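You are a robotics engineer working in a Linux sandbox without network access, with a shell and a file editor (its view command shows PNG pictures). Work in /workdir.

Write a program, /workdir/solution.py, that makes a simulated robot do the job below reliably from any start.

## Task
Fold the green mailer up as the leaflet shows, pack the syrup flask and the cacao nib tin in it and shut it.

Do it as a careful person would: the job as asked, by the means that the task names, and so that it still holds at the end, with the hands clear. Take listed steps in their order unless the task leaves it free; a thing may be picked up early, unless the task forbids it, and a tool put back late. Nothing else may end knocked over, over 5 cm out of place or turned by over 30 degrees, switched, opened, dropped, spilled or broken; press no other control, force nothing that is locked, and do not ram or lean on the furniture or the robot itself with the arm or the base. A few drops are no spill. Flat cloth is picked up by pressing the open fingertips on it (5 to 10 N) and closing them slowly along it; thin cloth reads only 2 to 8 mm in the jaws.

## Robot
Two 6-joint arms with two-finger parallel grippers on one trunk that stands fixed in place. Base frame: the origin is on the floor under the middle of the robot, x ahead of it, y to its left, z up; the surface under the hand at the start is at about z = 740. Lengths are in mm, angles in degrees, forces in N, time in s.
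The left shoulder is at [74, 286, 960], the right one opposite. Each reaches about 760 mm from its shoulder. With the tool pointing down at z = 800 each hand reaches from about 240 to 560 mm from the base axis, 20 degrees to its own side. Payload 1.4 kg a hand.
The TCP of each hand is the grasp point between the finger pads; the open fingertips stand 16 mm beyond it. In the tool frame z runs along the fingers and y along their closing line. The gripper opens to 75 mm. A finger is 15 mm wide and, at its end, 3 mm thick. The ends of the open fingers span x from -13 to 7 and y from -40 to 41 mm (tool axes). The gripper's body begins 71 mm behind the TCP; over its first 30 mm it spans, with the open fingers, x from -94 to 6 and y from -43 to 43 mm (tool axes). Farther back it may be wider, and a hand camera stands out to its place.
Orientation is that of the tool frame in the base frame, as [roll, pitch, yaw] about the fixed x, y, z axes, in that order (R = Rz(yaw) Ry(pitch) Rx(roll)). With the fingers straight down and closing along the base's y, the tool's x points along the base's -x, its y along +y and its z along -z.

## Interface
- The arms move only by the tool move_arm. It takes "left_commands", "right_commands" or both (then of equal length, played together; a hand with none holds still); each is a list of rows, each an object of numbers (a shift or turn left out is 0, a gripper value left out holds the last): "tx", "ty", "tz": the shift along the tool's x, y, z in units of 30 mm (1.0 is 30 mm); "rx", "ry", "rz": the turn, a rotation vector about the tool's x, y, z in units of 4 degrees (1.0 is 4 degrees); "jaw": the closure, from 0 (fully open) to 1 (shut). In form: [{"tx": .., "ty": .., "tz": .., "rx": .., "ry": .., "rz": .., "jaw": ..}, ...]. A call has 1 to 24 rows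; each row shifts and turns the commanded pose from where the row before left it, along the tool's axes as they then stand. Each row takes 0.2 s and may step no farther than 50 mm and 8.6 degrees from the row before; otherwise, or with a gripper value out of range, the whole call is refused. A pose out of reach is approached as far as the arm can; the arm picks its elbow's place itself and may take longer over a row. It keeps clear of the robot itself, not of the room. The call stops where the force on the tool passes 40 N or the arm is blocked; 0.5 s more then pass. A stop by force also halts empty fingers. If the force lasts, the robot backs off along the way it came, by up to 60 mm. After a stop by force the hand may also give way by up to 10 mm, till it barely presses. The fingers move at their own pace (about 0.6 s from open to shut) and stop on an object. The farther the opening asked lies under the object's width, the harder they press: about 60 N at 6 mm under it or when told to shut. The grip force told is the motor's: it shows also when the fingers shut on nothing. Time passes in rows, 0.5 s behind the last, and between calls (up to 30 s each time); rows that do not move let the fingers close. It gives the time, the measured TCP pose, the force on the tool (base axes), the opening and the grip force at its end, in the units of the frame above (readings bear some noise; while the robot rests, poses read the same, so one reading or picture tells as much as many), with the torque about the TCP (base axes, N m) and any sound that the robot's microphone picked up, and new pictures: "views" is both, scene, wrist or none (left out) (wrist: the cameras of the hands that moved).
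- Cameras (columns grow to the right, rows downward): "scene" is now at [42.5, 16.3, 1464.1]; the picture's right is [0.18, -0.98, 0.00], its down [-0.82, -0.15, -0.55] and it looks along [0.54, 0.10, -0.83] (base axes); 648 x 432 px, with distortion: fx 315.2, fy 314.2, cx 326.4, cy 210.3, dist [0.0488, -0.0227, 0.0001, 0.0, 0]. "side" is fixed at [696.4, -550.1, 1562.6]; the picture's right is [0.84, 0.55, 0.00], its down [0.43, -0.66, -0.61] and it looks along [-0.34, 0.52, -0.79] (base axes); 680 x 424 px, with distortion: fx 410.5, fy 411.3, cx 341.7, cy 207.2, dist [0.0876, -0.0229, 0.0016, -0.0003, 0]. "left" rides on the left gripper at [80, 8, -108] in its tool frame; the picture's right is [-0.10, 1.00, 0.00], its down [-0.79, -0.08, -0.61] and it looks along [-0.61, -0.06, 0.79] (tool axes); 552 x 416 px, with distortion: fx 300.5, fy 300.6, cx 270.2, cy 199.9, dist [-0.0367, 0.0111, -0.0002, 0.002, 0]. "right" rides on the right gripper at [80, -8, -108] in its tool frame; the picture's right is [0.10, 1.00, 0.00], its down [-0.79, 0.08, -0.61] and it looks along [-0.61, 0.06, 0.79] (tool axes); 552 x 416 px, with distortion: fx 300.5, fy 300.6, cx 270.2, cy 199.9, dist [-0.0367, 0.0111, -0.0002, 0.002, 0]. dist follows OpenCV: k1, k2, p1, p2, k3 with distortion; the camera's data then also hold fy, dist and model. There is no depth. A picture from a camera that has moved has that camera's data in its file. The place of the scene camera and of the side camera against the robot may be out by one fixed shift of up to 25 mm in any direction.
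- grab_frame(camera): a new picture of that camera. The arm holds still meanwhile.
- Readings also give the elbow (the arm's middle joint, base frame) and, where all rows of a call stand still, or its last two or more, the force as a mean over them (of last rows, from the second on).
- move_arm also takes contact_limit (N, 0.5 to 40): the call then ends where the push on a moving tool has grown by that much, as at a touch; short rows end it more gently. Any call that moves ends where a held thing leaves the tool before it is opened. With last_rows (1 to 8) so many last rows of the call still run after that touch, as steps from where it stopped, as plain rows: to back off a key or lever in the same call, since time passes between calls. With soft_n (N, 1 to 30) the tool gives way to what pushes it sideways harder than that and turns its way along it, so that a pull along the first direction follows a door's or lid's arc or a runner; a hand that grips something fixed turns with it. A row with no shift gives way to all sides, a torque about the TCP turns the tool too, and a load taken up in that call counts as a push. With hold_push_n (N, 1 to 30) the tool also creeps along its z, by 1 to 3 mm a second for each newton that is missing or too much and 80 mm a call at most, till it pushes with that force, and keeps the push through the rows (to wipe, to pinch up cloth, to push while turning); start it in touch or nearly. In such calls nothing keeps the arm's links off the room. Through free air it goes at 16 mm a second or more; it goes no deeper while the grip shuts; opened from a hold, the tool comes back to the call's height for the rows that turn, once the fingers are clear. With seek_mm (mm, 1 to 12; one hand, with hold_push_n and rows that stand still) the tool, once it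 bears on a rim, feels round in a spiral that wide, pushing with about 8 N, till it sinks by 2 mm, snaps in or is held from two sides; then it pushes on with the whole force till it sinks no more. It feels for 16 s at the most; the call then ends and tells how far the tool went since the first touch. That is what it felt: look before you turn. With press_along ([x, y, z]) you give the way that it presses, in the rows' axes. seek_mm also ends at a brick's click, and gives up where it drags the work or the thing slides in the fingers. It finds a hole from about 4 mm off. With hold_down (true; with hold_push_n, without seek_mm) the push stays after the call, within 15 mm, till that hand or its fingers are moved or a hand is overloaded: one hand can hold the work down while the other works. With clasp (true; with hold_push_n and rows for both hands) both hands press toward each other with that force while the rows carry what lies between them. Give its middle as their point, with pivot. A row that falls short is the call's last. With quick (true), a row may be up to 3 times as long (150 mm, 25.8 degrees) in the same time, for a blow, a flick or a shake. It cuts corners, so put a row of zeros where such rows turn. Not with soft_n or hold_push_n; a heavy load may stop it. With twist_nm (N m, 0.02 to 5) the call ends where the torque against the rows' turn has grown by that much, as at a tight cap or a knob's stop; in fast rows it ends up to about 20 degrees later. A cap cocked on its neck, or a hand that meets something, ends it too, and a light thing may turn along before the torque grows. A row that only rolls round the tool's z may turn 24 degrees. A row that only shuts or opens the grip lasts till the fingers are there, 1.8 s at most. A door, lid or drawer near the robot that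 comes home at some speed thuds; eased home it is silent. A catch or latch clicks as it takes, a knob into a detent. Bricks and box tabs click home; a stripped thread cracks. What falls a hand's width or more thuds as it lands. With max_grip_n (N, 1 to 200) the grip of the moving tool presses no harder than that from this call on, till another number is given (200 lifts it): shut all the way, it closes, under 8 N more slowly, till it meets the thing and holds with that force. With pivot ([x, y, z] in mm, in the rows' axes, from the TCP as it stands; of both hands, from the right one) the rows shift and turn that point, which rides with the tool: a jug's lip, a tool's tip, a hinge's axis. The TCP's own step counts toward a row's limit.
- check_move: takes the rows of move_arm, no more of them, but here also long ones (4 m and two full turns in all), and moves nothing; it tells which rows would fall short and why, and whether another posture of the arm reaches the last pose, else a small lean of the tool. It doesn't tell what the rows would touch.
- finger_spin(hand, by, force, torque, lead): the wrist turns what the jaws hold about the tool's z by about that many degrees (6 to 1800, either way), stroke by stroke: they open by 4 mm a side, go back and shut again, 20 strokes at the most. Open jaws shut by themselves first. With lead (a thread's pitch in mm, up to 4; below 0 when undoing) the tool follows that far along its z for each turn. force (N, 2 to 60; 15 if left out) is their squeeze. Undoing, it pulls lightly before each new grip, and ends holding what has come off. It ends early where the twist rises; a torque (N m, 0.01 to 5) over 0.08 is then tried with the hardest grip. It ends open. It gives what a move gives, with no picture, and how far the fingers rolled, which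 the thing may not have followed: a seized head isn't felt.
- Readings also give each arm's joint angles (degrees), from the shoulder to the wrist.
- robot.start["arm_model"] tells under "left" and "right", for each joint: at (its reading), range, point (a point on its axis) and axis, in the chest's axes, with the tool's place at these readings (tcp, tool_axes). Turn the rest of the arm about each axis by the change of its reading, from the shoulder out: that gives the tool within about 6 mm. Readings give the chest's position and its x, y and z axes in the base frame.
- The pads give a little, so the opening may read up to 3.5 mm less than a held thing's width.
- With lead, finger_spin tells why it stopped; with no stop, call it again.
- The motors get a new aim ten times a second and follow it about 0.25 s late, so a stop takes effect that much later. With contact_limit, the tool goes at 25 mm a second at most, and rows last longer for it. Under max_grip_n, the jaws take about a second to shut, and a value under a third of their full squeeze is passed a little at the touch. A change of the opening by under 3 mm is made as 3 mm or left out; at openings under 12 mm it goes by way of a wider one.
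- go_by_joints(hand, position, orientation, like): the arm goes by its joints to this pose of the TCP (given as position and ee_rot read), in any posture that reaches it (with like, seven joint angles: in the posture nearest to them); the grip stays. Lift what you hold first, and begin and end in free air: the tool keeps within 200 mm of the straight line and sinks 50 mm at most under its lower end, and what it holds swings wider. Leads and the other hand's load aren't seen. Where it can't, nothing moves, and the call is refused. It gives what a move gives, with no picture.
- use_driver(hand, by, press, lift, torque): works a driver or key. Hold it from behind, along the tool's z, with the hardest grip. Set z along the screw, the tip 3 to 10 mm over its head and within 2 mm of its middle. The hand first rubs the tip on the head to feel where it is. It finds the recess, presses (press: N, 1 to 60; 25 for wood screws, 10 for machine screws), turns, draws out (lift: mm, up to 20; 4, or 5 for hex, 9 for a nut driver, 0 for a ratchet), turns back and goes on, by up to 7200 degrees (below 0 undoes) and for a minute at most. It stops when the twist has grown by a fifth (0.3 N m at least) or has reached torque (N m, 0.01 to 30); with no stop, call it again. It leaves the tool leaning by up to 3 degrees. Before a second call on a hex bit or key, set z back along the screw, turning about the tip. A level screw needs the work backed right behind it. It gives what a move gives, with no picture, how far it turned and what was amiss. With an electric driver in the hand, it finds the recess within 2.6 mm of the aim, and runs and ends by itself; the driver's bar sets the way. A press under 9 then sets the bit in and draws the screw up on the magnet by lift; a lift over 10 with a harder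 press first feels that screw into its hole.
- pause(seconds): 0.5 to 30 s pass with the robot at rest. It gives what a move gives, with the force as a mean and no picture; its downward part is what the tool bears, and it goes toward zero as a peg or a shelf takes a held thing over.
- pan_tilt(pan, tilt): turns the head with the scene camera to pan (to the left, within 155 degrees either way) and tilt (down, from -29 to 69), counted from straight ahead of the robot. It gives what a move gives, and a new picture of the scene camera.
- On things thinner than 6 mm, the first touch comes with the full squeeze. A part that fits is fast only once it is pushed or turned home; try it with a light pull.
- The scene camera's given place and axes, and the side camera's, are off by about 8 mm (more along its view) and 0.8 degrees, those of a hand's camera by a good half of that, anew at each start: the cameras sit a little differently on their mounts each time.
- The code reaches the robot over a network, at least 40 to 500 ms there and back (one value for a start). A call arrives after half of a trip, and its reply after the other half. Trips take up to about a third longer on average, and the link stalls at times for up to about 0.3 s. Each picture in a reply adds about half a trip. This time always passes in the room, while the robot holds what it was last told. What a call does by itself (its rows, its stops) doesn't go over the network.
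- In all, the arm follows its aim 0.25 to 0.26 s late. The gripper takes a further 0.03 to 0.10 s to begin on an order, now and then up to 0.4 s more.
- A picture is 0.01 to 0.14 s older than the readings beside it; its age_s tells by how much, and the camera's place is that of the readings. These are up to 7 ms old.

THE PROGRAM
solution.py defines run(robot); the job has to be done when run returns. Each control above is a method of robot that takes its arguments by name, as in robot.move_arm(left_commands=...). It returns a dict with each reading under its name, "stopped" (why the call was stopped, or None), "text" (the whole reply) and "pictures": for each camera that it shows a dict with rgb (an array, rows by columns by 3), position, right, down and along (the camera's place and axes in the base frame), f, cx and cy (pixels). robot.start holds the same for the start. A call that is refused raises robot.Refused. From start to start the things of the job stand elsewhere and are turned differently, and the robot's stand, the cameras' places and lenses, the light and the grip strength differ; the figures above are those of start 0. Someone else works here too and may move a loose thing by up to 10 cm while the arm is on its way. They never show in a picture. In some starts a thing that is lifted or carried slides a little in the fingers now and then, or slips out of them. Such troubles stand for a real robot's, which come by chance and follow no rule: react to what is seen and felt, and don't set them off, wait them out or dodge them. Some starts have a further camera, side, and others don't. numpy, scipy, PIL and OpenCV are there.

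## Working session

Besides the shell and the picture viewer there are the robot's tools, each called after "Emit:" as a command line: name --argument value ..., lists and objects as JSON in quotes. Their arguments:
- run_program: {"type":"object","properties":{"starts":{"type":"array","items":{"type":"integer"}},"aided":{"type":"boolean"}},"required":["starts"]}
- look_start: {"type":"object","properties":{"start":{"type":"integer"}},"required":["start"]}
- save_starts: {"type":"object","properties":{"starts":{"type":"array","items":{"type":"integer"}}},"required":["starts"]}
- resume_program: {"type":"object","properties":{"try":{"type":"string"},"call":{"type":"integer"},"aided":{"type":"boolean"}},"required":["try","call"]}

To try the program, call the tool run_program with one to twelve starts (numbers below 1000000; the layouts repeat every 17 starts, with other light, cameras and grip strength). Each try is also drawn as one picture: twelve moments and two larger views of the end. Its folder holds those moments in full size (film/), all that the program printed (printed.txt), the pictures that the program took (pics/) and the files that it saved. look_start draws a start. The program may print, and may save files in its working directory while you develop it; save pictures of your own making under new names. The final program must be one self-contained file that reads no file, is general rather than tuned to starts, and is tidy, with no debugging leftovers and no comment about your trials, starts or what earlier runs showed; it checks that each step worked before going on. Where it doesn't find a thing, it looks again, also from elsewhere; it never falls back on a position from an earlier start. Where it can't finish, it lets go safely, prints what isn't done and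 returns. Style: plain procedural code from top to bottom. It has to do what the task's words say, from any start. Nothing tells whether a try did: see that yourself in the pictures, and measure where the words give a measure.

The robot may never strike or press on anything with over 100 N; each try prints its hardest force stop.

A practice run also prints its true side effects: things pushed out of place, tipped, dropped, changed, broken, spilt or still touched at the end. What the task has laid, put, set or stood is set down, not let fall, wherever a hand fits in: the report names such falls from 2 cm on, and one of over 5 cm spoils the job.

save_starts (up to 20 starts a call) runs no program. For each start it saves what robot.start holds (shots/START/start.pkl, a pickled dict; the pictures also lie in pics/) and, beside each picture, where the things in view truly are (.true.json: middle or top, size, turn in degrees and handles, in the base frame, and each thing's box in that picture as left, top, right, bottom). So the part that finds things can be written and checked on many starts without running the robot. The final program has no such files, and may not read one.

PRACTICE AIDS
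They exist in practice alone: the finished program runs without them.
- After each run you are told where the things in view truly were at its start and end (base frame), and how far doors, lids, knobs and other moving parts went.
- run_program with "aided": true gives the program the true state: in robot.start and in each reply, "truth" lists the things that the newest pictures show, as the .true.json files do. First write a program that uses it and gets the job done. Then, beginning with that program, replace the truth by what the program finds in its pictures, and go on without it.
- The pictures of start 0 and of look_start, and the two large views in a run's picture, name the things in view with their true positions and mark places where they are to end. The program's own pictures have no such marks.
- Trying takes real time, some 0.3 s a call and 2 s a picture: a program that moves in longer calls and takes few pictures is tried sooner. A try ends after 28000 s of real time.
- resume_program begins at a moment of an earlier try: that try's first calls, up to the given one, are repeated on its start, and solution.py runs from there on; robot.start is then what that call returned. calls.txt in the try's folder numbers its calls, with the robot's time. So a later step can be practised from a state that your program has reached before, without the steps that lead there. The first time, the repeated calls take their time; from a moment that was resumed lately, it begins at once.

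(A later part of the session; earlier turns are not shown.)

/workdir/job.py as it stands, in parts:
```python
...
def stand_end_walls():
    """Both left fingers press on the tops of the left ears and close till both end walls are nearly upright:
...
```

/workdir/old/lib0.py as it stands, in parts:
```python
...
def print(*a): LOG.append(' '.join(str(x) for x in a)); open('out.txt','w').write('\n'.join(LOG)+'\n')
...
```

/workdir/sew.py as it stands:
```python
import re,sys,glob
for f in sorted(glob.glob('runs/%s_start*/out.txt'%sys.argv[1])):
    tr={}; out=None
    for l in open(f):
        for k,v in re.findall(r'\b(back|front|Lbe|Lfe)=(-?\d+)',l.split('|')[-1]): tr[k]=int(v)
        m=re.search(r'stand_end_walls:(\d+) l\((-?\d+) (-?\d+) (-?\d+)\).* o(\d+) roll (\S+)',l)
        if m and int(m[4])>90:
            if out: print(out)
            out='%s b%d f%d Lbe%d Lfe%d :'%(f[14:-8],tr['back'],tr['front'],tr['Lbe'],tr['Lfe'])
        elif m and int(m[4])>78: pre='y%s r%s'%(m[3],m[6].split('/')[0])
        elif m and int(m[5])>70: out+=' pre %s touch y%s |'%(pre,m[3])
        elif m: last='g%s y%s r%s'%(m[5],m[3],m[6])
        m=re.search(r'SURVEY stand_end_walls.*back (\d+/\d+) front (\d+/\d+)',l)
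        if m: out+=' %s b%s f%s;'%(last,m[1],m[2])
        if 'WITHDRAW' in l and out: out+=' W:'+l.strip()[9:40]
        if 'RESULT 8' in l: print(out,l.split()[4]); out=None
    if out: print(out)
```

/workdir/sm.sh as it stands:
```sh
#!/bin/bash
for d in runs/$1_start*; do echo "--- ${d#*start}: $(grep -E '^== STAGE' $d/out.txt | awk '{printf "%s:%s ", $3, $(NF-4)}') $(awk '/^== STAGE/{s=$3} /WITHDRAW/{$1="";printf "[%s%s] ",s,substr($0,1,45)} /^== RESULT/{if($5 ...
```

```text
truly, at the start (base frame, mm): green mailer middle [423.0, 70.0, 741.0], turned -70.0 degrees; syrup flask middle [560.0, 445.0, 751.0], turned 65.0 degrees; green mailer inside top [427.0, 71.0, 743.0], turned -70.0 degrees; cacao nib tin middle [539.0, -237.0, 750.0], turned 50.0 degrees; green mailer left wall top middle [366.0, 226.0, 741.0], turned to 0.0 degrees (shut 90.0, open 0.0); green mailer left outer wall middle [379.0, 190.0, 741.0], turned to -0.0 degrees (shut 90.0, open 0.0); green mailer left inner wall middle [353.0, 261.0, 741.0], turned to 0.0 degrees (shut 90.0, open 0.0); green mailer left front ear middle [299.0, 147.0, 741.0], turned to -0.0 degrees (shut 90.0, open 0.0); green mailer left back ear middle [468.0, 209.0, 741.0], turned to 0.0 degrees (shut 90.0, open 0.0); green mailer front wall middle [338.0, 39.0, 741.0], turned to 0.0 degrees (shut 90.0, open 0.0); green mailer back wall middle [508.0, 101.0, 741.0], turned to -0.0 degrees (shut 90.0, open 0.0); green mailer left lid wing middle [555.0, 232.0, 741.0], turned to 0.0 degrees (shut 90.0, open 0.0); green mailer lid middle [592.0, 131.0, 741.0], turned to -0.0 degrees (shut 90.0, open 0.0); green mailer right front ear middle [378.0, -69.0, 741.0], turned to -0.0 degrees (shut 90.0, open 0.0);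 green mailer right outer wall middle [467.0, -51.0, 741.0], turned to -0.0 degrees (shut 90.0, open 0.0); green mailer right back ear middle [546.0, -8.0, 741.0], turned to 0.0 degrees (shut 90.0, open 0.0)
truly, at the end (base frame, mm): green mailer middle [395.0, -4.0, 741.0], turned -88.0 degrees; green mailer left wall top middle [392.0, 86.0, 810.0], turned to 91.1 degrees (shut 90.0, open 0.0); green mailer right wall top middle [398.0, -94.0, 811.0], turned to 88.5 degrees (shut 90.0, open 0.0); green mailer right front ear middle [366.0, -95.0, 775.0], turned to 89.5 degrees (shut 90.0, open 0.0); green mailer left outer wall middle [392.0, 89.0, 776.0], turned to 89.6 degrees (shut 90.0, open 0.0); green mailer right outer wall middle [398.0, -98.0, 776.0], turned to 89.6 degrees (shut 90.0, open 0.0); green mailer left inner wall middle [392.0, 82.0, 776.0], turned to 88.3 degrees (shut 90.0, open 0.0); green mailer left lid wing middle [393.0, 77.0, 783.0], turned to 92.7 degrees (shut 90.0, open 0.0); green mailer right inner wall middle [398.0, -91.0, 777.0], turned to 90.9 degrees (shut 90.0, open 0.0); green mailer right lid wing middle [399.0, -85.0, 783.0], turned to 92.7 degrees (shut 90.0, open 0.0); green mailer lid middle [395.0, -4.0, 808.0], turned to 91.3 degrees (shut 90.0, open 0.0); green mailer front wall middle [338.0, -6.0, 776.0], turned to 89.3 degrees (shut 90.0, open 0.0); green mailer tuck flap middle [341.0, -6.0, 775.0], turned to 88.3 degrees (shut 90.0, open 0.0); green mailer back wall middle [450.0, -2.0, 776.0], turned to 91.1 degrees (shut 90.0, open 0.0)
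truly, parts that move: green mailer left wall top turns from 90 (shut) to 0 (open) degrees: 0 at the start, 0 to 99.6 on the way, 91.1 at the end; green mailer left outer wall turns from 90 (shut) to 0 (open) degrees: -0 at the start, -1.6 to 90.4 on the way, 89.6 at the end; green mailer left inner wall turns from 90 (shut) to 0 (open) degrees: 0 at the start, 0 to 109.4 on the way, 88.3 at the end; green mailer left front ear turns from 90 (shut) to 0 (open) degrees: -0 at the start, -1.3 to 162.2 on the way, 89.5 at the end; green mailer left back ear turns from 90 (shut) to 0 (open) degrees: 0 at the start, -0.6 to 162.9 on the way, 89.5 at the end; green mailer front wall turns from 90 (shut) to 0 (open) degrees: 0 at the start, -9.3 to 136.7 on the way, 89.3 at the end; green mailer back wall turns from 90 (shut) to 0 (open) degrees: -0 at the start, -0 to 137 on the way, 91.1 at the end; green mailer left lid wing turns from 90 (shut) to 0 (open) degrees: 0 at the start, -0.6 to 172 on the way, 92.7 at the end
The mailer is folded, packed and shut.

start 150: the program ran to its end; ended at 765 s after 338 calls; force stops 0; side effects: none; picture: runs/050_start150/film.png
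truly, at the start (base frame, mm): green mailer middle [329.0, -63.0, 741.0], turned -109.0 degrees; syrup flask middle [365.0, 256.0, 751.0], turned -16.0 degrees; green mailer inside top [333.0, -65.0, 743.0], turned -109.0 degrees; cacao nib tin middle [299.0, -372.0, 750.0], turned -102.0 degrees; green mailer left front ear middle [282.0, 75.0, 741.0], turned to -0.0 degrees (shut 90.0, open 0.0); green mailer right back ear middle [376.0, -201.0, 741.0], turned to 0.0 degrees (shut 90.0, open 0.0); green mailer front wall middle [243.0, -33.0, 741.0], turned to 0.0 degrees (shut 90.0, open 0.0); green mailer right outer wall middle [287.0, -184.0, 741.0], turned to -0.0 degrees (shut 90.0, open 0.0); green mailer right wall top middle [274.0, -220.0, 741.0], turned to 0.0 degrees (shut 90.0, open 0.0); green mailer right lid wing middle [464.0, -224.0, 741.0], turned to 0.0 degrees (shut 90.0, open 0.0); green mailer left outer wall middle [371.0, 58.0, 741.0], turned to -0.0 degrees (shut 90.0, open 0.0); green mailer right inner wall middle [262.0, -255.0, 741.0], turned to 0.0 degrees (shut 90.0, open 0.0); green mailer left wall top middle [383.0, 93.0, 741.0], turned to 0.0 degrees (shut 90.0, open 0.0); green mailer back wall middle [415.0, -93.0, 741.0], turned to -0.0 degrees (shut 90.0, open 0.0); green mailer left inner wall middle [396.0, 129.0, 741.0], turned to 0.0 degrees (shut 90.0, open 0.0); green mailer lid middle [499.0, -123.0, 741.0], turned to -0.0 degrees (shut 90.0, open 0.0)
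truly, at the end (base frame, mm): green mailer middle [369.0, 2.0, 741.0], turned -92.0 degrees; green mailer inside top [373.0, 2.0, 743.0], turned -92.0 degrees; cacao nib tin middle [397.0, -7.0, 775.0], turned -92.0 degrees; green mailer right wall top middle [366.0, -88.0, 810.0], turned to 90.6 degrees (shut 90.0, open 0.0); green mailer left wall top middle [371.0, 92.0, 810.0], turned to 91.5 degrees (shut 90.0, open 0.0); green mailer right outer wall middle [366.0, -92.0, 776.0], turned to 89.6 degrees (shut 90.0, open 0.0); green mailer left front ear middle [340.0, 93.0, 775.0], turned to 89.5 degrees (shut 90.0, open 0.0); green mailer right inner wall middle [366.0, -85.0, 776.0], turned to 88.8 degrees (shut 90.0, open 0.0); green mailer left outer wall middle [371.0, 95.0, 776.0], turned to 89.6 degrees (shut 90.0, open 0.0); green mailer right lid wing middle [368.0, -79.0, 783.0], turned to 93.0 degrees (shut 90.0, open 0.0); green mailer left inner wall middle [371.0, 88.0, 776.0], turned to 87.9 degrees (shut 90.0, open 0.0); green mailer left lid wing middle [373.0, 82.0, 783.0], turned to 93.3 degrees (shut 90.0, open 0.0); green mailer lid middle [369.0, 2.0, 808.0], turned to 91.3 degrees (shut 90.0, open 0.0); green mailer front wall middle [312.0, 3.0, 776.0], turned to 89.3 degrees (shut 90.0, open 0.0); green mailer tuck flap middle [315.0, 3.0, 775.0], turned to 88.3 degrees (shut 90.0, open 0.0); green mailer back wall middle [425.0, 0.0, 776.0], turned to 91.1 degrees (shut 90.0, open 0.0)
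truly, parts that move: green mailer left front ear turns from 90 (shut) to 0 (open) degrees: -0 at the start, -2 to 166.7 on the way, 89.5 at the end; green mailer right back ear turns from 90 (shut) to 0 (open) degrees: 0 at the start, 0 to 163.9 on the way, 89.5 at the end; green mailer front wall turns from 90 (shut) to 0 (open) degrees: 0 at the start, -3.1 to 137.8 on the way, 89.3 at the end; green mailer right outer wall turns from 90 (shut) to 0 (open) degrees: -0 at the start, -0 to 120.8 on the way, 89.6 at the end; green mailer right wall top turns from 90 (shut) to 0 (open) degrees: 0 at the start, -4 to 95.8 on the way, 90.6 at the end; green mailer right lid wing turns from 90 (shut) to 0 (open) degrees: 0 at the start, -0.7 to 172 on the way, 93 at the end; green mailer left outer wall turns from 90 (shut) to 0 (open) degrees: -0 at the start, -2.4 to 90.4 on the way, 89.6 at the end; green mailer right inner wall turns from 90 (shut) to 0 (open) degrees: 0 at the start, -3.5 to 111.2 on the way, 88.8 at the end
The mailer is folded, packed and shut.

start 151: the program ran to its end; ended at 421 s after 223 calls; force stops 0; side effects: none; picture: runs/050_start151/film.png
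truly, at the start (base frame, mm): green mailer middle [365.0, 48.0, 741.0], turned -111.0 degrees; syrup flask middle [509.0, 366.0, 751.0], turned -3.0 degrees; green mailer inside top [369.0, 47.0, 743.0], turned -111.0 degrees; cacao nib tin middle [536.0, -238.0, 750.0], turned 80.0 degrees; green mailer right inner wall middle [293.0, -142.0, 741.0], turned to 0.0 degrees (shut 90.0, open 0.0); green mailer left inner wall middle [437.0, 238.0, 741.0], turned to 0.0 degrees (shut 90.0, open 0.0); green mailer right wall top middle [307.0, -107.0, 741.0], turned to 0.0 degrees (shut 90.0, open 0.0); green mailer left front ear middle [322.0, 187.0, 741.0], turned to -0.0 degrees (shut 90.0, open 0.0); green mailer left wall top middle [424.0, 203.0, 741.0], turned to 0.0 degrees (shut 90.0, open 0.0); green mailer right lid wing middle [496.0, -117.0, 741.0], turned to 0.0 degrees (shut 90.0, open 0.0); green mailer right back ear middle [408.0, -91.0, 741.0], turned to 0.0 degrees (shut 90.0, open 0.0); basil capsule middle [497.0, 895.0, 751.0], turned -90.0 degrees
truly, at the end (base frame, mm): green mailer middle [387.0, 3.0, 741.0], turned -87.0 degrees; syrup flask middle [509.0, 366.0, 751.0], turned -3.0 degrees; green mailer inside top [391.0, 3.0, 743.0], turned -87.0 degrees; cacao nib tin middle [459.0, -409.0, 750.0], turned 58.0 degrees; green mailer right inner wall middle [395.0, -150.0, 834.0], turned to -0.4 degrees (shut 90.0, open 0.0); green mailer left inner wall middle [377.0, 205.0, 742.0], turned to -0.0 degrees (shut 90.0, open 0.0); green mailer right wall top middle [394.0, -130.0, 803.0], turned to -0.6 degrees (shut 90.0, open 0.0); green mailer left wall top middle [378.0, 168.0, 742.0], turned to 0.1 degrees (shut 90.0, open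 0.0); green mailer right front ear middle [347.0, -91.0, 781.0], turned to 85.5 degrees (shut 90.0, open 0.0); green mailer right outer wall middle [393.0, -109.0, 771.0], turned to 57.3 degrees (shut 90.0, open 0.0); green mailer left front ear middle [338.0, 91.0, 781.0], turned to 86.9 degrees (shut 90.0, open 0.0); green mailer left outer wall middle [380.0, 130.0, 742.0], turned to 0.0 degrees (shut 90.0, open 0.0); green mailer left lid wing middle [488.0, 116.0, 855.0], turned to 0.0 degrees (shut 90.0, open 0.0); green mailer right lid wing middle [499.0, -99.0, 855.0], turned to 0.1 degrees (shut 90.0, open 0.0); green mailer left back ear middle [429.0, 98.0, 782.0], turned to 83.3 degrees (shut 90.0, open 0.0); green mailer right back ear middle [439.0, -87.0, 782.0], turned to 85.9 degrees (shut 90.0, open 0.0)
truly, parts that move: green mailer right inner wall turns from 90 (shut) to 0 (open) degrees: 0 at the start, -1.8 to 8 on the way, -0.4 at the end; green mailer left inner wall turns from 90 (shut) to 0 (open) degrees: 0 at the start, 0 to 0 on the way, -0 at the end; green mailer right wall top turns from 90 (shut) to 0 (open) degrees: 0 at the start, -1.7 to 7.7 on the way, -0.6 at the end; green mailer left front ear turns from 90 (shut) to 0 (open) degrees: -0 at the start, -1.4 to 164.1 on the way, 86.9 at the end; green mailer left wall top turns from 90 (shut) to 0 (open) degrees: 0 at the start, 0 to 0.1 on the way, 0.1 at the end; green mailer right lid wing turns from 90 (shut) to 0 (open) degrees: 0 at the start, 0 to 0.1 on the way, 0.1 at the end; green mailer right back ear turns from 90 (shut) to 0 (open) degrees: 0 at the start, 0 to 164.7 on the way, 85.9 at the end; green mailer left outer wall turns from 90 (shut) to 0 (open) degrees: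 -0 at the start, -2.2 to 0.4 on the way, 0 at the end
Not done: rolling the right wall over, rolling the left wall over, packing the flask, packing the tin, folding the wings, folding the tuck flap, shutting the lid. the end walls do not stand upright

start 152: the program ran to its end; ended at 591 s after 290 calls; force stops 0; side effects: none; picture: runs/050_start152/film.png
truly, at the start (base frame, mm): green mailer middle [284.0, -37.0, 741.0], turned -105.0 degrees; syrup flask middle [445.0, 237.0, 751.0], turned 8.0 degrees; green mailer inside top [288.0, -38.0, 743.0], turned -105.0 degrees; cacao nib tin middle [347.0, -378.0, 750.0], turned 17.0 degrees; green mailer left outer wall middle [317.0, 87.0, 741.0], turned to -0.0 degrees (shut 90.0, open 0.0); green mailer left front ear middle [227.0, 97.0, 741.0], turned to -0.0 degrees (shut 90.0, open 0.0); green mailer left wall top middle [326.0, 123.0, 741.0], turned to 0.0 degrees (shut 90.0, open 0.0); green mailer front wall middle [196.0, -14.0, 741.0], turned to 0.0 degrees (shut 90.0, open 0.0); green mailer left inner wall middle [336.0, 159.0, 741.0], turned to 0.0 degrees (shut 90.0, open 0.0); green mailer left back ear middle [400.0, 51.0, 741.0], turned to 0.0 degrees (shut 90.0, open 0.0); green mailer back wall middle [372.0, -60.0, 741.0], turned to -0.0 degrees (shut 90.0, open 0.0); green mailer right front ear middle [168.0, -126.0, 741.0], turned to -0.0 degrees (shut 90.0, open 0.0); green mailer right outer wall middle [251.0, -161.0, 741.0], turned to -0.0 degrees (shut 90.0, open 0.0); green mailer left lid wing middle [486.0, 21.0, 741.0], turned to 0.0 degrees (shut 90.0, open 0.0); green mailer lid middle [459.0, -83.0, 741.0], turned to -0.0 degrees (shut 90.0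, open 0.0); green mailer right back ear middle [341.0, -171.0, 741.0], turned to 0.0 degrees (shut 90.0, open 0.0)
truly, at the end (base frame, mm): green mailer middle [369.0, -9.0, 741.0], turned -89.0 degrees; syrup flask middle [397.0, -18.0, 754.0], turned -89.0 degrees; green mailer inside top [373.0, -9.0, 743.0], turned -89.0 degrees; green mailer right wall top middle [370.0, -99.0, 810.0], turned to 91.2 degrees (shut 90.0, open 0.0); green mailer left wall top middle [368.0, 81.0, 810.0], turned to 91.2 degrees (shut 90.0, open 0.0); green mailer right front ear middle [338.0, -100.0, 775.0], turned to 89.5 degrees (shut 90.0, open 0.0); green mailer right outer wall middle [370.0, -103.0, 776.0], turned to 89.6 degrees (shut 90.0, open 0.0); green mailer left front ear middle [336.0, 81.0, 775.0], turned to 89.5 degrees (shut 90.0, open 0.0); green mailer right inner wall middle [370.0, -95.0, 776.0], turned to 88.2 degrees (shut 90.0, open 0.0); green mailer right lid wing middle [371.0, -90.0, 783.0], turned to 92.9 degrees (shut 90.0, open 0.0); green mailer left outer wall middle [368.0, 84.0, 776.0], turned to 89.6 degrees (shut 90.0, open 0.0); green mailer left inner wall middle [368.0, 77.0, 776.0], turned to 88.2 degrees (shut 90.0, open 0.0); green mailer right back ear middle [401.0, -99.0, 774.0], turned to 89.5 degrees (shut 90.0, open 0.0); green mailer left lid wing middle [369.0, 72.0, 783.0], turned to 92.5 degrees (shut 90.0, open 0.0); green mailer left back ear middle [398.0, 81.0, 774.0], turned to 89.5 degrees (shut 90.0, open 0.0); green mailer lid middle [369.0, -9.0, 808.0], turned to 91.3 degrees (shut 90.0, open 0.0)
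truly, parts that move: green mailer left outer wall turns from 90 (shut) to 0 (open) degrees: -0 at the start, -1.7 to 90.4 on the way, 89.6 at the end; green mailer left front ear turns from 90 (shut) to 0 (open) degrees: -0 at the start, -2.2 to 168.5 on the way, 89.5 at the end; green mailer left wall top turns from 90 (shut) to 0 (open) degrees: 0 at the start, 0 to 99.5 on the way, 91.2 at the end; green mailer front wall turns from 90 (shut) to 0 (open) degrees: 0 at the start, -3.1 to 137.6 on the way, 89.3 at the end; green mailer left inner wall turns from 90 (shut) to 0 (open) degrees: 0 at the start, 0 to 106.8 on the way, 88.2 at the end; green mailer left back ear turns from 90 (shut) to 0 (open) degrees: 0 at the start, -0.4 to 156.8 on the way, 89.5 at the end; green mailer back wall turns from 90 (shut) to 0 (open) degrees: -0 at the start, -0 to 136.9 on the way, 91.1 at the end; green mailer right front ear turns from 90 (shut) to 0 (open) degrees: -0 at the start, -3.6 to 163.8 on the way, 89.5 at the end
The mailer is folded, packed and shut.
```

```bash
cd /workdir; ./sm.sh 050; python3 sew.py 050
```

```text
--- 102: 0:0 1:23 2:32 3:40 4:79 5:80 6:95 7:110 8:126 9:206 10:249 11:268 12:287 13:305 14:314  [8 the end walls do not stand upright] [8 the end walls do not stand upright] [9 sink_tabs:563 SHORT/CRASH] [9 a place is out of reach] 
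--- 129: 0:0 1:23 2:32 3:41 4:87 5:88 6:102 7:118 8:134 9:215 10:251 11:271 12:290 13:308 14:317  [8 the end walls do not stand upright] 
--- 137: 0:0 1:23 2:32 3:40 4:79 5:80 6:95 7:110 8:126 9:204 10:238 11:260 12:280 13:298 14:307  [8 the end walls do not stand upright] [8 the end walls do not stand upright] 
--- 140: 0:0 1:23 2:25 3:33 4:73 5:74 6:89 7:127 8:143 9:188 10:224 11:243 12:262 13:281 14:290  
--- 142: 0:0 1:23 2:32 3:33 4:73 5:74 6:88 7:103 8:119 9:165 10:201 11:219 12:237 13:255 14:264  
--- 143: 0:0 1:23 2:32 3:40 4:81 5:82 6:96 7:111 8:127 9:202 10:255 11:273 12:293 13:311 14:320  [8 the end walls do not stand upright] [8 the end walls do not stand upright] 
--- 144: 0:0 1:23 2:32 3:46 4:89 5:90 6:105 7:119 8:135 9:210 10:244 11:264 12:282 13:300 14:309  [8 the end walls do not stand upright] [8 the end walls do not stand upright] 
--- 148: 0:0 1:23 2:32 3:40 4:81 5:82 6:96 7:110 8:126 9:220 10:257 11:278 12:296 13:314 14:323  [8 the end walls do not stand upright] [8 the end walls do not stand upright] 
--- 149: 0:0 1:23 2:32 3:40 4:81 5:82 6:97 7:111 8:127 9:200 10:271 11:290 12:327 13:345 14:354  [8 the end walls do not stand upright] [8 the end walls do not stand upright] [9 the left finger did not get under the side w] 
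--- 150: 0:0 1:23 2:32 3:40 4:79 5:80 6:95 7:110 8:126 9:201 10:250 11:272 12:292 13:310 14:319  [8 the end walls do not stand upright] [8 the end walls do not stand upright] 
--- 151: 0:0 1:23 2:25 3:33 4:80 5:81 6:96 7:111 8:127  [8 the end walls do not stand upright] [8 the end walls do not stand upright] [8 the end walls do not stand upright] [8 the end walls do not stand upright] [8 the end walls do not stand upright] 
--- 152: 0:0 1:23 2:32 3:40 4:79 5:80 6:94 7:109 8:125 9:171 10:207 11:225 12:243 13:261 14:270  Traceback (most recent call last):
  File "/workdir/sew.py", line 11, in <module>
    elif m and int(m[5])>70: out+=' pre %s touch y%s |'%(pre,m[3])
                                                         ^^^
NameError: name 'pre' is not defined. Did you mean: 're'?
```

```bash
cd /workdir && sed -i "s/out+=' pre %s touch y%s |'%(pre,m\[3\])/out+=' touch y%s |'%(m[3])/" sew.py && python3 sew.py 050 | sed 's/W:the end walls do not stand upri/W/'
```

```text
102 b64 f70 Lbe80 Lfe89 : touch y0 | g46 y0 r-0.4/0.0 b74/74 f80/79; g32 y-3 r-3.7/-2.8 b71/71 f88/89; g26 y0 r-10.2/-10.0 b64/64 f92/92; W
102 b64 f70 Lbe80 Lfe89 : touch y10 | g46 y4 r0.1/0.0 b82/82 f72/71; W
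102 b64 f70 Lbe80 Lfe89 : touch y4 | g46 y1 r0.1/0.0 b79/79 f76/76; g33 y10 r6.4/5.9 b79/79 f85/86; g25 y4 r1.5/1.1 b85/84 f83/85; g21 y7 r3.5/3.5 b85/85 f86/87; True
129 b65 f70 Lbe78 Lfe85 : touch y6 | g45 y5 r0.9/0.0 b77/77 f74/73; g32 y8 r5.0/4.7 b81/80 f79/80; g24 y9 r8.0/8.3 b83/83 f81/83; g21 y9 r9.8/10.0 b85/85 f82/83; g21 y8 r9.8/10.0 b85/85 f82/83; g21 y8 r9.8/10.0 b85/85 f82/83; g21 y8 r9.9/10.0 b85/85 f82/83; W
129 b65 f70 Lbe82 Lfe85 : touch y3 | g45 y1 r0.0/0.0 b79/78 f74/75; g32 y6 r6.5/7.2 b81/80 f82/84; g24 y6 r7.3/7.8 b85/84 f83/85; g20 y7 r9.7/10.0 b86/85 f84/86; g20 y7 r9.7/10.0 b86/85 f84/86; g20 y7 r9.7/10.0 b86/85 f84/86; g20 y7 r9.7/10.0 b86/85 f84/86; True
137 b64 f70 Lbe82 Lfe84 : touch y12 | g46 y6 r2.4/0.0 b78/78 f70/70; W
137 b64 f68 Lbe86 Lfe84 : touch y7 | g46 y6 r2.6/0.0 b77/76 f71/72; W
137 b64 f70 Lbe85 Lfe84 : touch y1 | g45 y1 r1.7/0.0 b77/77 f78/80; g32 y4 r3.5/1.9 b83/82 f84/85; g28 y3 r3.1/1.0 b84/84 f84/85; g21 y3 r3.6/2.0 b87/87 f86/87; True
140 b66 f71 Lbe78 Lfe86 : touch y4 | g45 y4 r0.8/0.0 b80/80 f77/78; g32 y6 r5.3/4.6 b83/82 f85/86; g28 y4 r3.4/2.7 b86/85 f84/85; g24 y6 r5.1/4.9 b88/87 f86/87; True
142 b64 f70 Lbe80 Lfe87 : touch y5 | g45 y6 r1.2/0.0 b79/79 f75/75; g32 y11 r6.8/6.4 b82/81 f84/83; g25 y9 r7.1/6.1 b86/85 f84/85; g21 y11 r10.0/9.5 b87/86 f86/86; True
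143 b66 f70 Lbe80 Lfe85 : touch y7 | g46 y8 r2.1/0.0 b78/78 f71/72; W
143 b66 f70 Lbe80 Lfe85 : touch y5 | g46 y4 r1.3/0.0 b79/79 f73/72; W
143 b66 f70 Lbe82 Lfe85 : touch y1 | g45 y2 r0.9/0.0 b79/79 f80/82; g32 y3 r2.2/1.3 b83/82 f87/88; g29 y-1 r-1.8/-2.8 b86/86 f86/87; True
144 b66 f70 Lbe81 Lfe85 : touch y10 | g46 y5 r1.3/0.0 b80/80 f70/68; W
144 b66 f68 Lbe86 Lfe85 : touch y3 | g45 y2 r1.2/0.0 b80/79 f73/75; W
144 b66 f70 Lbe86 Lfe85 : touch y-2 | g46 y0 r0.6/0.0 b79/78 f79/80; g33 y3 r3.2/2.9 b82/81 f85/86; g26 y0 r1.0/0.1 b85/85 f85/87; True
148 b64 f70 Lbe82 Lfe84 : touch y9 | g46 y5 r1.0/0.0 b76/76 f74/72; g32 y8 r4.4/3.9 b80/80 f79/79; g24 y7 r6.1/5.6 b84/84 f82/82; g24 y8 r8.3/7.7 b83/83 f83/83; g22 y7 r8.3/7.7 b84/84 f84/83; g22 y9 r8.5/7.6 b84/84 f84/83; g22 y9 r8.5/7.5 b84/84 f83/83; W
148 b64 f70 Lbe82 Lfe84 : touch y3 | g45 y3 r1.0/0.0 b78/78 f72/72; W
148 b64 f70 Lbe82 Lfe84 : touch y3 | g45 y1 r0.5/0.0 b78/78 f74/76; g32 y7 r7.1/6.1 b80/80 f85/86; g24 y3 r3.6/2.6 b86/85 f84/85; g20 y5 r5.2/4.8 b87/87 f85/87; True
149 b64 f69 Lbe82 Lfe83 : touch y5 | g46 y5 r1.5/0.0 b77/77 f72/72; W
149 b64 f69 Lbe82 Lfe83 : touch y1 | g46 y0 r1.0/0.0 b79/78 f72/75; W
149 b64 f70 Lbe82 Lfe83 : touch y-2 | g45 y-3 r0.2/0.0 b78/77 f79/82; g32 y-1 r1.1/1.6 b82/81 f85/88; g27 y-4 r-1.7/-1.6 b85/84 f86/88; True
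150 b65 f71 Lbe82 Lfe86 : touch y15 | g46 y11 r2.2/0.0 b79/79 f71/71; W
150 b65 f71 Lbe84 Lfe86 : touch y8 | g45 y7 r2.5/0.0 b79/78 f72/74; W
150 b65 f71 Lbe86 Lfe86 : touch y2 | g45 y2 r1.4/0.0 b78/77 f81/82; g32 y5 r1.3/-0.1 b82/82 f86/87; g28 y3 r-2.0/-3.4 b86/85 f85/87; True
151 b66 f69 Lbe83 Lfe87 : touch y8 | g46 y3 r2.1/0.0 b78/78 f69/69; W
151 b66 f67 Lbe83 Lfe87 : touch y2 | g45 y3 r2.0/0.0 b76/76 f76/76; g32 y5 r5.0/2.7 b80/80 f80/80; g24 y5 r5.8/3.7 b84/84 f81/82; g20 y7 r9.9/7.7 b86/85 f83/84; g20 y7 r12.0/10.0 b85/84 f84/84; g20 y7 r12.0/10.0 b85/84 f83/84; g20 y7 r12.0/10.0 b85/84 f83/84; W
151 b66 f69 Lbe83 Lfe87 : touch y5 | g45 y4 r2.2/0.0 b75/75 f73/74; W
151 b66 f69 Lbe83 Lfe87 : touch y1 | g46 y3 r2.4/0.0 b75/74 f76/76; g32 y4 r4.0/1.8 b80/80 f79/80; g24 y4 r6.1/3.7 b83/83 f81/82; g24 y6 r9.6/7.5 b82/82 f83/84; g24 y6 r9.6/7.0 b82/82 f83/84; g24 y6 r9.6/6.4 b82/82 f83/84; g24 y5 r9.0/5.7 b83/82 f82/84; W W:the end walls do not stand upri
152 b64 f70 Lbe79 Lfe86 : touch y7 | g46 y5 r0.7/0.0 b77/77 f76/74; g32 y7 r3.7/3.7 b82/82 f80/80; g24 y8 r6.4/6.9 b85/84 f83/84; g20 y9 r9.9/10.0 b85/85 f85/86; True
```

```bash
cd /workdir && cat > sew2.py <<'E'
import re,sys,glob,numpy as np
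def yend(a,e): a,e=np.radians([a,e]); return 56.5+51.5*np.cos(a)-53*np.sin(a)*np.sin(e)
for f in sorted(sum((glob.glob('runs/%s_start*/out.txt'%r) for r in sys.argv[1:]),[])):
    tr={}; out=None; pend=None
    for l in open(f):
        for k,v in re.findall(r'\b(back|front|Lbe|Lfe)=(-?\d+)',l.split('|')[-1]): tr[k]=int(v)
        m=re.search(r'stand_end_walls:(\d+) l\((-?\d+) (-?\d+) (-?\d+)\).*F\((-?\d+) (-?\d+) (-?\d+)\) o(\d+) roll (\S+)/',l)
        if m:
            x,y,z,F,g,r=int(m[2]),int(m[3]),int(m[4]),int(m[7]),int(m[8]),float(m[9])
            if z>90:
                if out: print(out)
                out='%s y%d'%(f[5:8]+f[14:-8],y); n=0
            elif z<78: pend=(x,y,z,F,g,r)
            if z<78 and g>70: out+=' T[x%d y%d z%d F%d r%.0f b%d f%d d%.0f/%.0f]'%(x,y,z,F,r,tr['back'],tr['front'],y+g/2-yend(tr['back'],tr['Lbe']),g/2-y-yend(tr['front'],tr['Lfe']))
        m=re.search(r'SURVEY stand_end_walls.*back \d+/(\d+) front \d+/(\d+)',l)
        if m:
            b,fr=int(m[1]),int(m[2]); x,y,z,F,g,r=pend; n+=1
            if n<=4: out+=' [g%d x%d z%d F%d r%.0f b%d f%d d%.0f/%.0f]'%(g,x,z,F,r,b,fr,y+g/2-yend(b,tr['Lbe']),g/2-y-yend(fr,tr['Lfe']))
        if 'RESULT 8' in l: print(out,l.split()[4]); out=None
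    if out: print(out)
E
python3 sew2.py 049 050
```

```text
049102 y6 T[x-74 y5 z69 F10 r1 b64 f70 d10/8] [g46 x-74 z65 F13 r1 b74 f77 d8/0] [g32 x-76 z60 F16 r-3 b79 f81 d2/1] [g20 x-78 z49 F14 r-11 b64 f92 d-27/10]
049102 y11 T[x-74 y13 z69 F9 r2 b64 f70 d17/-1] [g45 x-74 z65 F14 r1 b81 f71 d17/-11]
049102 y7 T[x-74 y7 z69 F10 r1 b64 f70 d10/5] [g45 x-73 z65 F13 r1 b78 f74 d13/-6]
049102 y4 T[x-76 y5 z69 F10 r2 b64 f70 d8/7] [g45 x-75 z64 F12 r1 b76 f76 d7/-1] [g32 x-75 z61 F16 r2 b78 f83 d6/-3] [g20 x-77 z52 F16 r-2 b88 f92 d0/1] [g25 x-81 z50 F14 r-4 b87 f90 d-1/2]
049111 y5 T[x-74 y7 z71 F10 r2 b65 f71 d14/7] [g46 x-72 z67 F15 r2 b79 f75 d13/-1] [g32 x-71 z65 F16 r5 b84 f81 d15/-4] [g24 x-71 z61 F17 r9 b87 f85 d13/-4] [g24 x-71 z62 F17 r12 b86 f87 d14/-4] True
049113 y5 T[x-72 y7 z72 F12 r1 b64 f70 d13/6] [g45 x-72 z68 F16 r2 b77 f79 d14/0] [g32 x-72 z65 F18 r-1 b84 f82 d12/-1] [g28 x-71 z64 F20 r-3 b87 f83 d14/-3] True
049121 y1 T[x-73 y13 z69 F9 r3 b60 f70 d14/0] [g45 x-71 z65 F15 r3 b79 f70 d15/-9]
049121 y-2 T[x-73 y8 z70 F10 r2 b63 f68 d12/3] [g46 x-72 z66 F14 r2 b78 f70 d14/-8]
049121 y-3 T[x-72 y0 z70 F10 r2 b65 f70 d7/13] [g46 x-73 z65 F14 r2 b76 f82 d9/8] [g32 x-73 z60 F16 r-2 b84 f85 d7/7] [g28 x-73 z59 F18 r-4 b85 f86 d5/7] True
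049122 y7 T[x-74 y10 z70 F11 r2 b65 f71 d16/4] [g45 x-73 z67 F12 r1 b79 f74 d17/-6] [g33 x-73 z63 F17 r5 b83 f81 d18/-8] [g23 x-73 z60 F17 r7 b87 f84 d16/-10] True
049124 y5 T[x-76 y6 z70 F11 r1 b65 f71 d12/8] [g46 x-76 z65 F13 r2 b76 f79 d11/2] [g32 x-76 z61 F16 r1 b84 f82 d11/-0] [g28 x-77 z60 F18 r1 b86 f84 d13/-2] [g23 x-77 z58 F16 r1 b87 f86 d10/-2] True
049129 y6 T[x-75 y8 z69 F11 r1 b64 f71 d13/6] [g46 x-74 z64 F13 r1 b78 f74 d12/-2] [g33 x-75 z61 F18 r3 b83 f80 d13/-4] [g21 x-76 z57 F17 r7 b87 f85 d10/-5] [g21 x-76 z56 F18 r11 b86 f86 d11/-6] True
049130 y8 T[x-73 y7 z72 F12 r1 b64 f70 d12/6] [g45 x-72 z69 F16 r2 b76 f76 d11/-2] [g32 x-72 z66 F18 r1 b83 f80 d11/-4] [g22 x-72 z62 F20 r4 b87 f86 d10/-3] [g22 x-72 z63 F20 r7 b86 f86 d10/-4] True
050102 y-1 T[x-76 y0 z68 F8 r1 b67 f70 d9/13] [g46 x-76 z64 F14 r-0 b74 f79 d2/9] [g32 x-75 z57 F12 r-4 b71 f89 d-11/15] [g26 x-74 z53 F13 r-10 b64 f92 d-19/11]
050102 y7 T[x-74 y10 z69 F10 r2 b64 f70 d15/3] [g46 x-73 z64 F13 r0 b82 f71 d15/-4]
050102 y4 T[x-73 y4 z70 F9 r1 b64 f70 d9/9] [g46 x-72 z64 F14 r0 b79 f76 d9/4] [g33 x-71 z62 F14 r6 b79 f86 d12/-1] [g25 x-70 z59 F14 r2 b84 f85 d7/0] [g21 x-69 z58 F15 r4 b85 f87 d9/-3] True
050129 y5 T[x-74 y6 z69 F8 r2 b63 f70 d10/7] [g45 x-73 z65 F15 r1 b77 f73 d10/-4] [g32 x-72 z62 F17 r5 b80 f80 d10/-5] [g24 x-70 z60 F15 r8 b83 f83 d10/-7] [g21 x-69 z59 F15 r10 b85 f83 d11/-9]
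050129 y3 T[x-76 y3 z69 F12 r1 b65 f70 d10/10] [g45 x-75 z64 F14 r0 b78 f75 d8/3] [g32 x-73 z62 F16 r6 b80 f84 d8/1] [g24 x-72 z60 F15 r7 b84 f85 d8/-2] [g20 x-71 z59 F14 r10 b85 f86 d9/-4] True
050137 y8 T[x-74 y12 z71 F10 r3 b60 f70 d13/1] [g46 x-72 z67 F14 r2 b78 f70 d14/-8]
050137 y2 T[x-71 y7 z72 F9 r2 b64 f68 d13/4] [g46 x-71 z68 F14 r3 b76 f72 d11/-5]
050137 y0 T[x-73 y1 z72 F11 r1 b64 f70 d7/12] [g45 x-72 z67 F14 r2 b77 f80 d7/8] [g32 x-72 z64 F16 r4 b82 f85 d9/4] [g28 x-70 z62 F17 r3 b84 f85 d8/3] [g21 x-69 z61 F18 r4 b87 f87 d7/1] True
050140 y4 T[x-74 y4 z71 F9 r1 b66 f71 d11/10] [g45 x-73 z67 F13 r1 b80 f78 d12/3] [g32 x-72 z64 F16 r5 b82 f86 d10/3] [g28 x-72 z62 F13 r3 b85 f85 d9/2] [g24 x-72 z61 F15 r5 b87 f87 d11/-0] True
050142 y4 T[x-74 y5 z70 F11 r1 b64 f70 d10/8] [g45 x-72 z66 F14 r1 b79 f75 d13/-2] [g32 x-71 z64 F14 r7 b81 f83 d14/-5] [g25 x-70 z61 F16 r7 b85 f85 d13/-5] [g21 x-68 z61 F15 r10 b86 f86 d14/-8] True
050143 y5 T[x-71 y7 z72 F10 r2 b64 f70 d12/6] [g46 x-71 z69 F14 r2 b78 f72 d15/-7]
050143 y2 T[x-71 y5 z72 F12 r2 b66 f70 d13/8] [g46 x-69 z69 F14 r1 b79 f72 d12/-3]
050143 y0 T[x-73 y1 z72 F10 r2 b66 f70 d9/12] [g45 x-71 z68 F14 r1 b79 f82 d10/9] [g32 x-69 z66 F17 r2 b82 f88 d8/8] [g29 x-69 z63 F16 r-2 b86 f87 d6/9] True
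050144 y6 T[x-73 y10 z68 F10 r3 b63 f70 d15/3] [g46 x-73 z63 F14 r1 b80 f68 d14/-9]
050144 y2 T[x-72 y3 z69 F9 r2 b66 f68 d11/8] [g45 x-73 z63 F12 r1 b79 f75 d10/2]
050144 y0 T[x-73 y-2 z68 F8 r1 b66 f70 d6/15] [g46 x-74 z63 F13 r1 b78 f80 d8/10] [g33 x-72 z60 F15 r3 b81 f86 d7/6] [g26 x-71 z57 F14 r1 b85 f87 d5/7] True
050148 y3 T[x-72 y9 z71 F12 r2 b61 f70 d11/4] [g46 x-71 z66 F15 r1 b76 f72 d10/-4] [g32 x-70 z63 F16 r4 b80 f79 d11/-6] [g24 x-70 z60 F16 r6 b84 f82 d10/-6] [g24 x-69 z60 F16 r8 b83 f83 d10/-6]
050148 y3 T[x-73 y3 z70 F10 r1 b64 f70 d9/10] [g45 x-72 z66 F14 r1 b78 f72 d10/-3]
050148 y1 T[x-72 y3 z70 F10 r2 b64 f70 d9/10] [g45 x-72 z65 F14 r0 b78 f76 d8/4] [g32 x-71 z63 F15 r7 b80 f86 d9/2] [g24 x-70 z60 F15 r4 b85 f85 d7/1] [g20 x-69 z59 F16 r5 b87 f87 d9/-1] True
050149 y6 T[x-73 y5 z70 F9 r2 b64 f69 d11/7] [g46 x-73 z67 F13 r2 b77 f72 d11/-4]
050149 y5 T[x-74 y1 z70 F9 r2 b64 f69 d7/11] [g46 x-73 z66 F14 r1 b78 f75 d7/4]
050149 y0 T[x-75 y-2 z70 F9 r1 b66 f70 d6/15] [g45 x-74 z65 F13 r0 b77 f82 d3/14] [g32 x-73 z62 F15 r1 b81 f88 d2/11] [g27 x-72 z61 F14 r-2 b84 f88 d0/12] True
050150 y10 T[x-73 y15 z73 F9 r3 b62 f71 d18/-1] [g46 x-72 z70 F14 r2 b79 f71 d19/-11]
050150 y2 T[x-72 y8 z73 F9 r3 b65 f71 d15/6] [g45 x-72 z69 F16 r2 b78 f74 d14/-4]
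050150 y0 T[x-75 y2 z72 F9 r2 b65 f71 d9/12] [g45 x-74 z68 F14 r1 b77 f82 d8/9] [g32 x-73 z65 F17 r1 b82 f87 d10/5] [g28 x-72 z63 F17 r-2 b85 f87 d9/5] True
050151 y5 T[x-72 y8 z70 F8 r2 b62 f72 d11/7] [g46 x-72 z65 F15 r2 b78 f69 d10/-6]
050151 y1 T[x-72 y2 z70 F9 r1 b64 f69 d8/10] [g45 x-72 z66 F15 r2 b76 f76 d8/2] [g32 x-69 z63 F15 r5 b80 f80 d8/-2] [g24 x-69 z60 F14 r6 b84 f82 d8/-4] [g20 x-68 z59 F14 r10 b85 f84 d9/-6]
050151 y1 T[x-74 y5 z70 F9 r2 b63 f72 d9/10] [g45 x-72 z66 F15 r2 b75 f74 d7/-1]
050151 y-1 T[x-72 y1 z71 F9 r1 b63 f72 d5/14] [g46 x-72 z66 F14 r2 b74 f76 d6/2] [g32 x-70 z63 F15 r4 b80 f80 d7/-1] [g24 x-69 z60 F14 r6 b83 f82 d6/-3] [g24 x-67 z60 F14 r10 b82 f84 d7/-3]
050152 y6 T[x-75 y7 z70 F9 r1 b64 f70 d12/6] [g46 x-74 z66 F15 r1 b77 f74 d11/-2] [g32 x-72 z63 F16 r4 b82 f80 d11/-4] [g24 x-70 z61 F15 r6 b84 f84 d10/-5] [g20 x-69 z60 F14 r10 b85 f86 d11/-6] True
```

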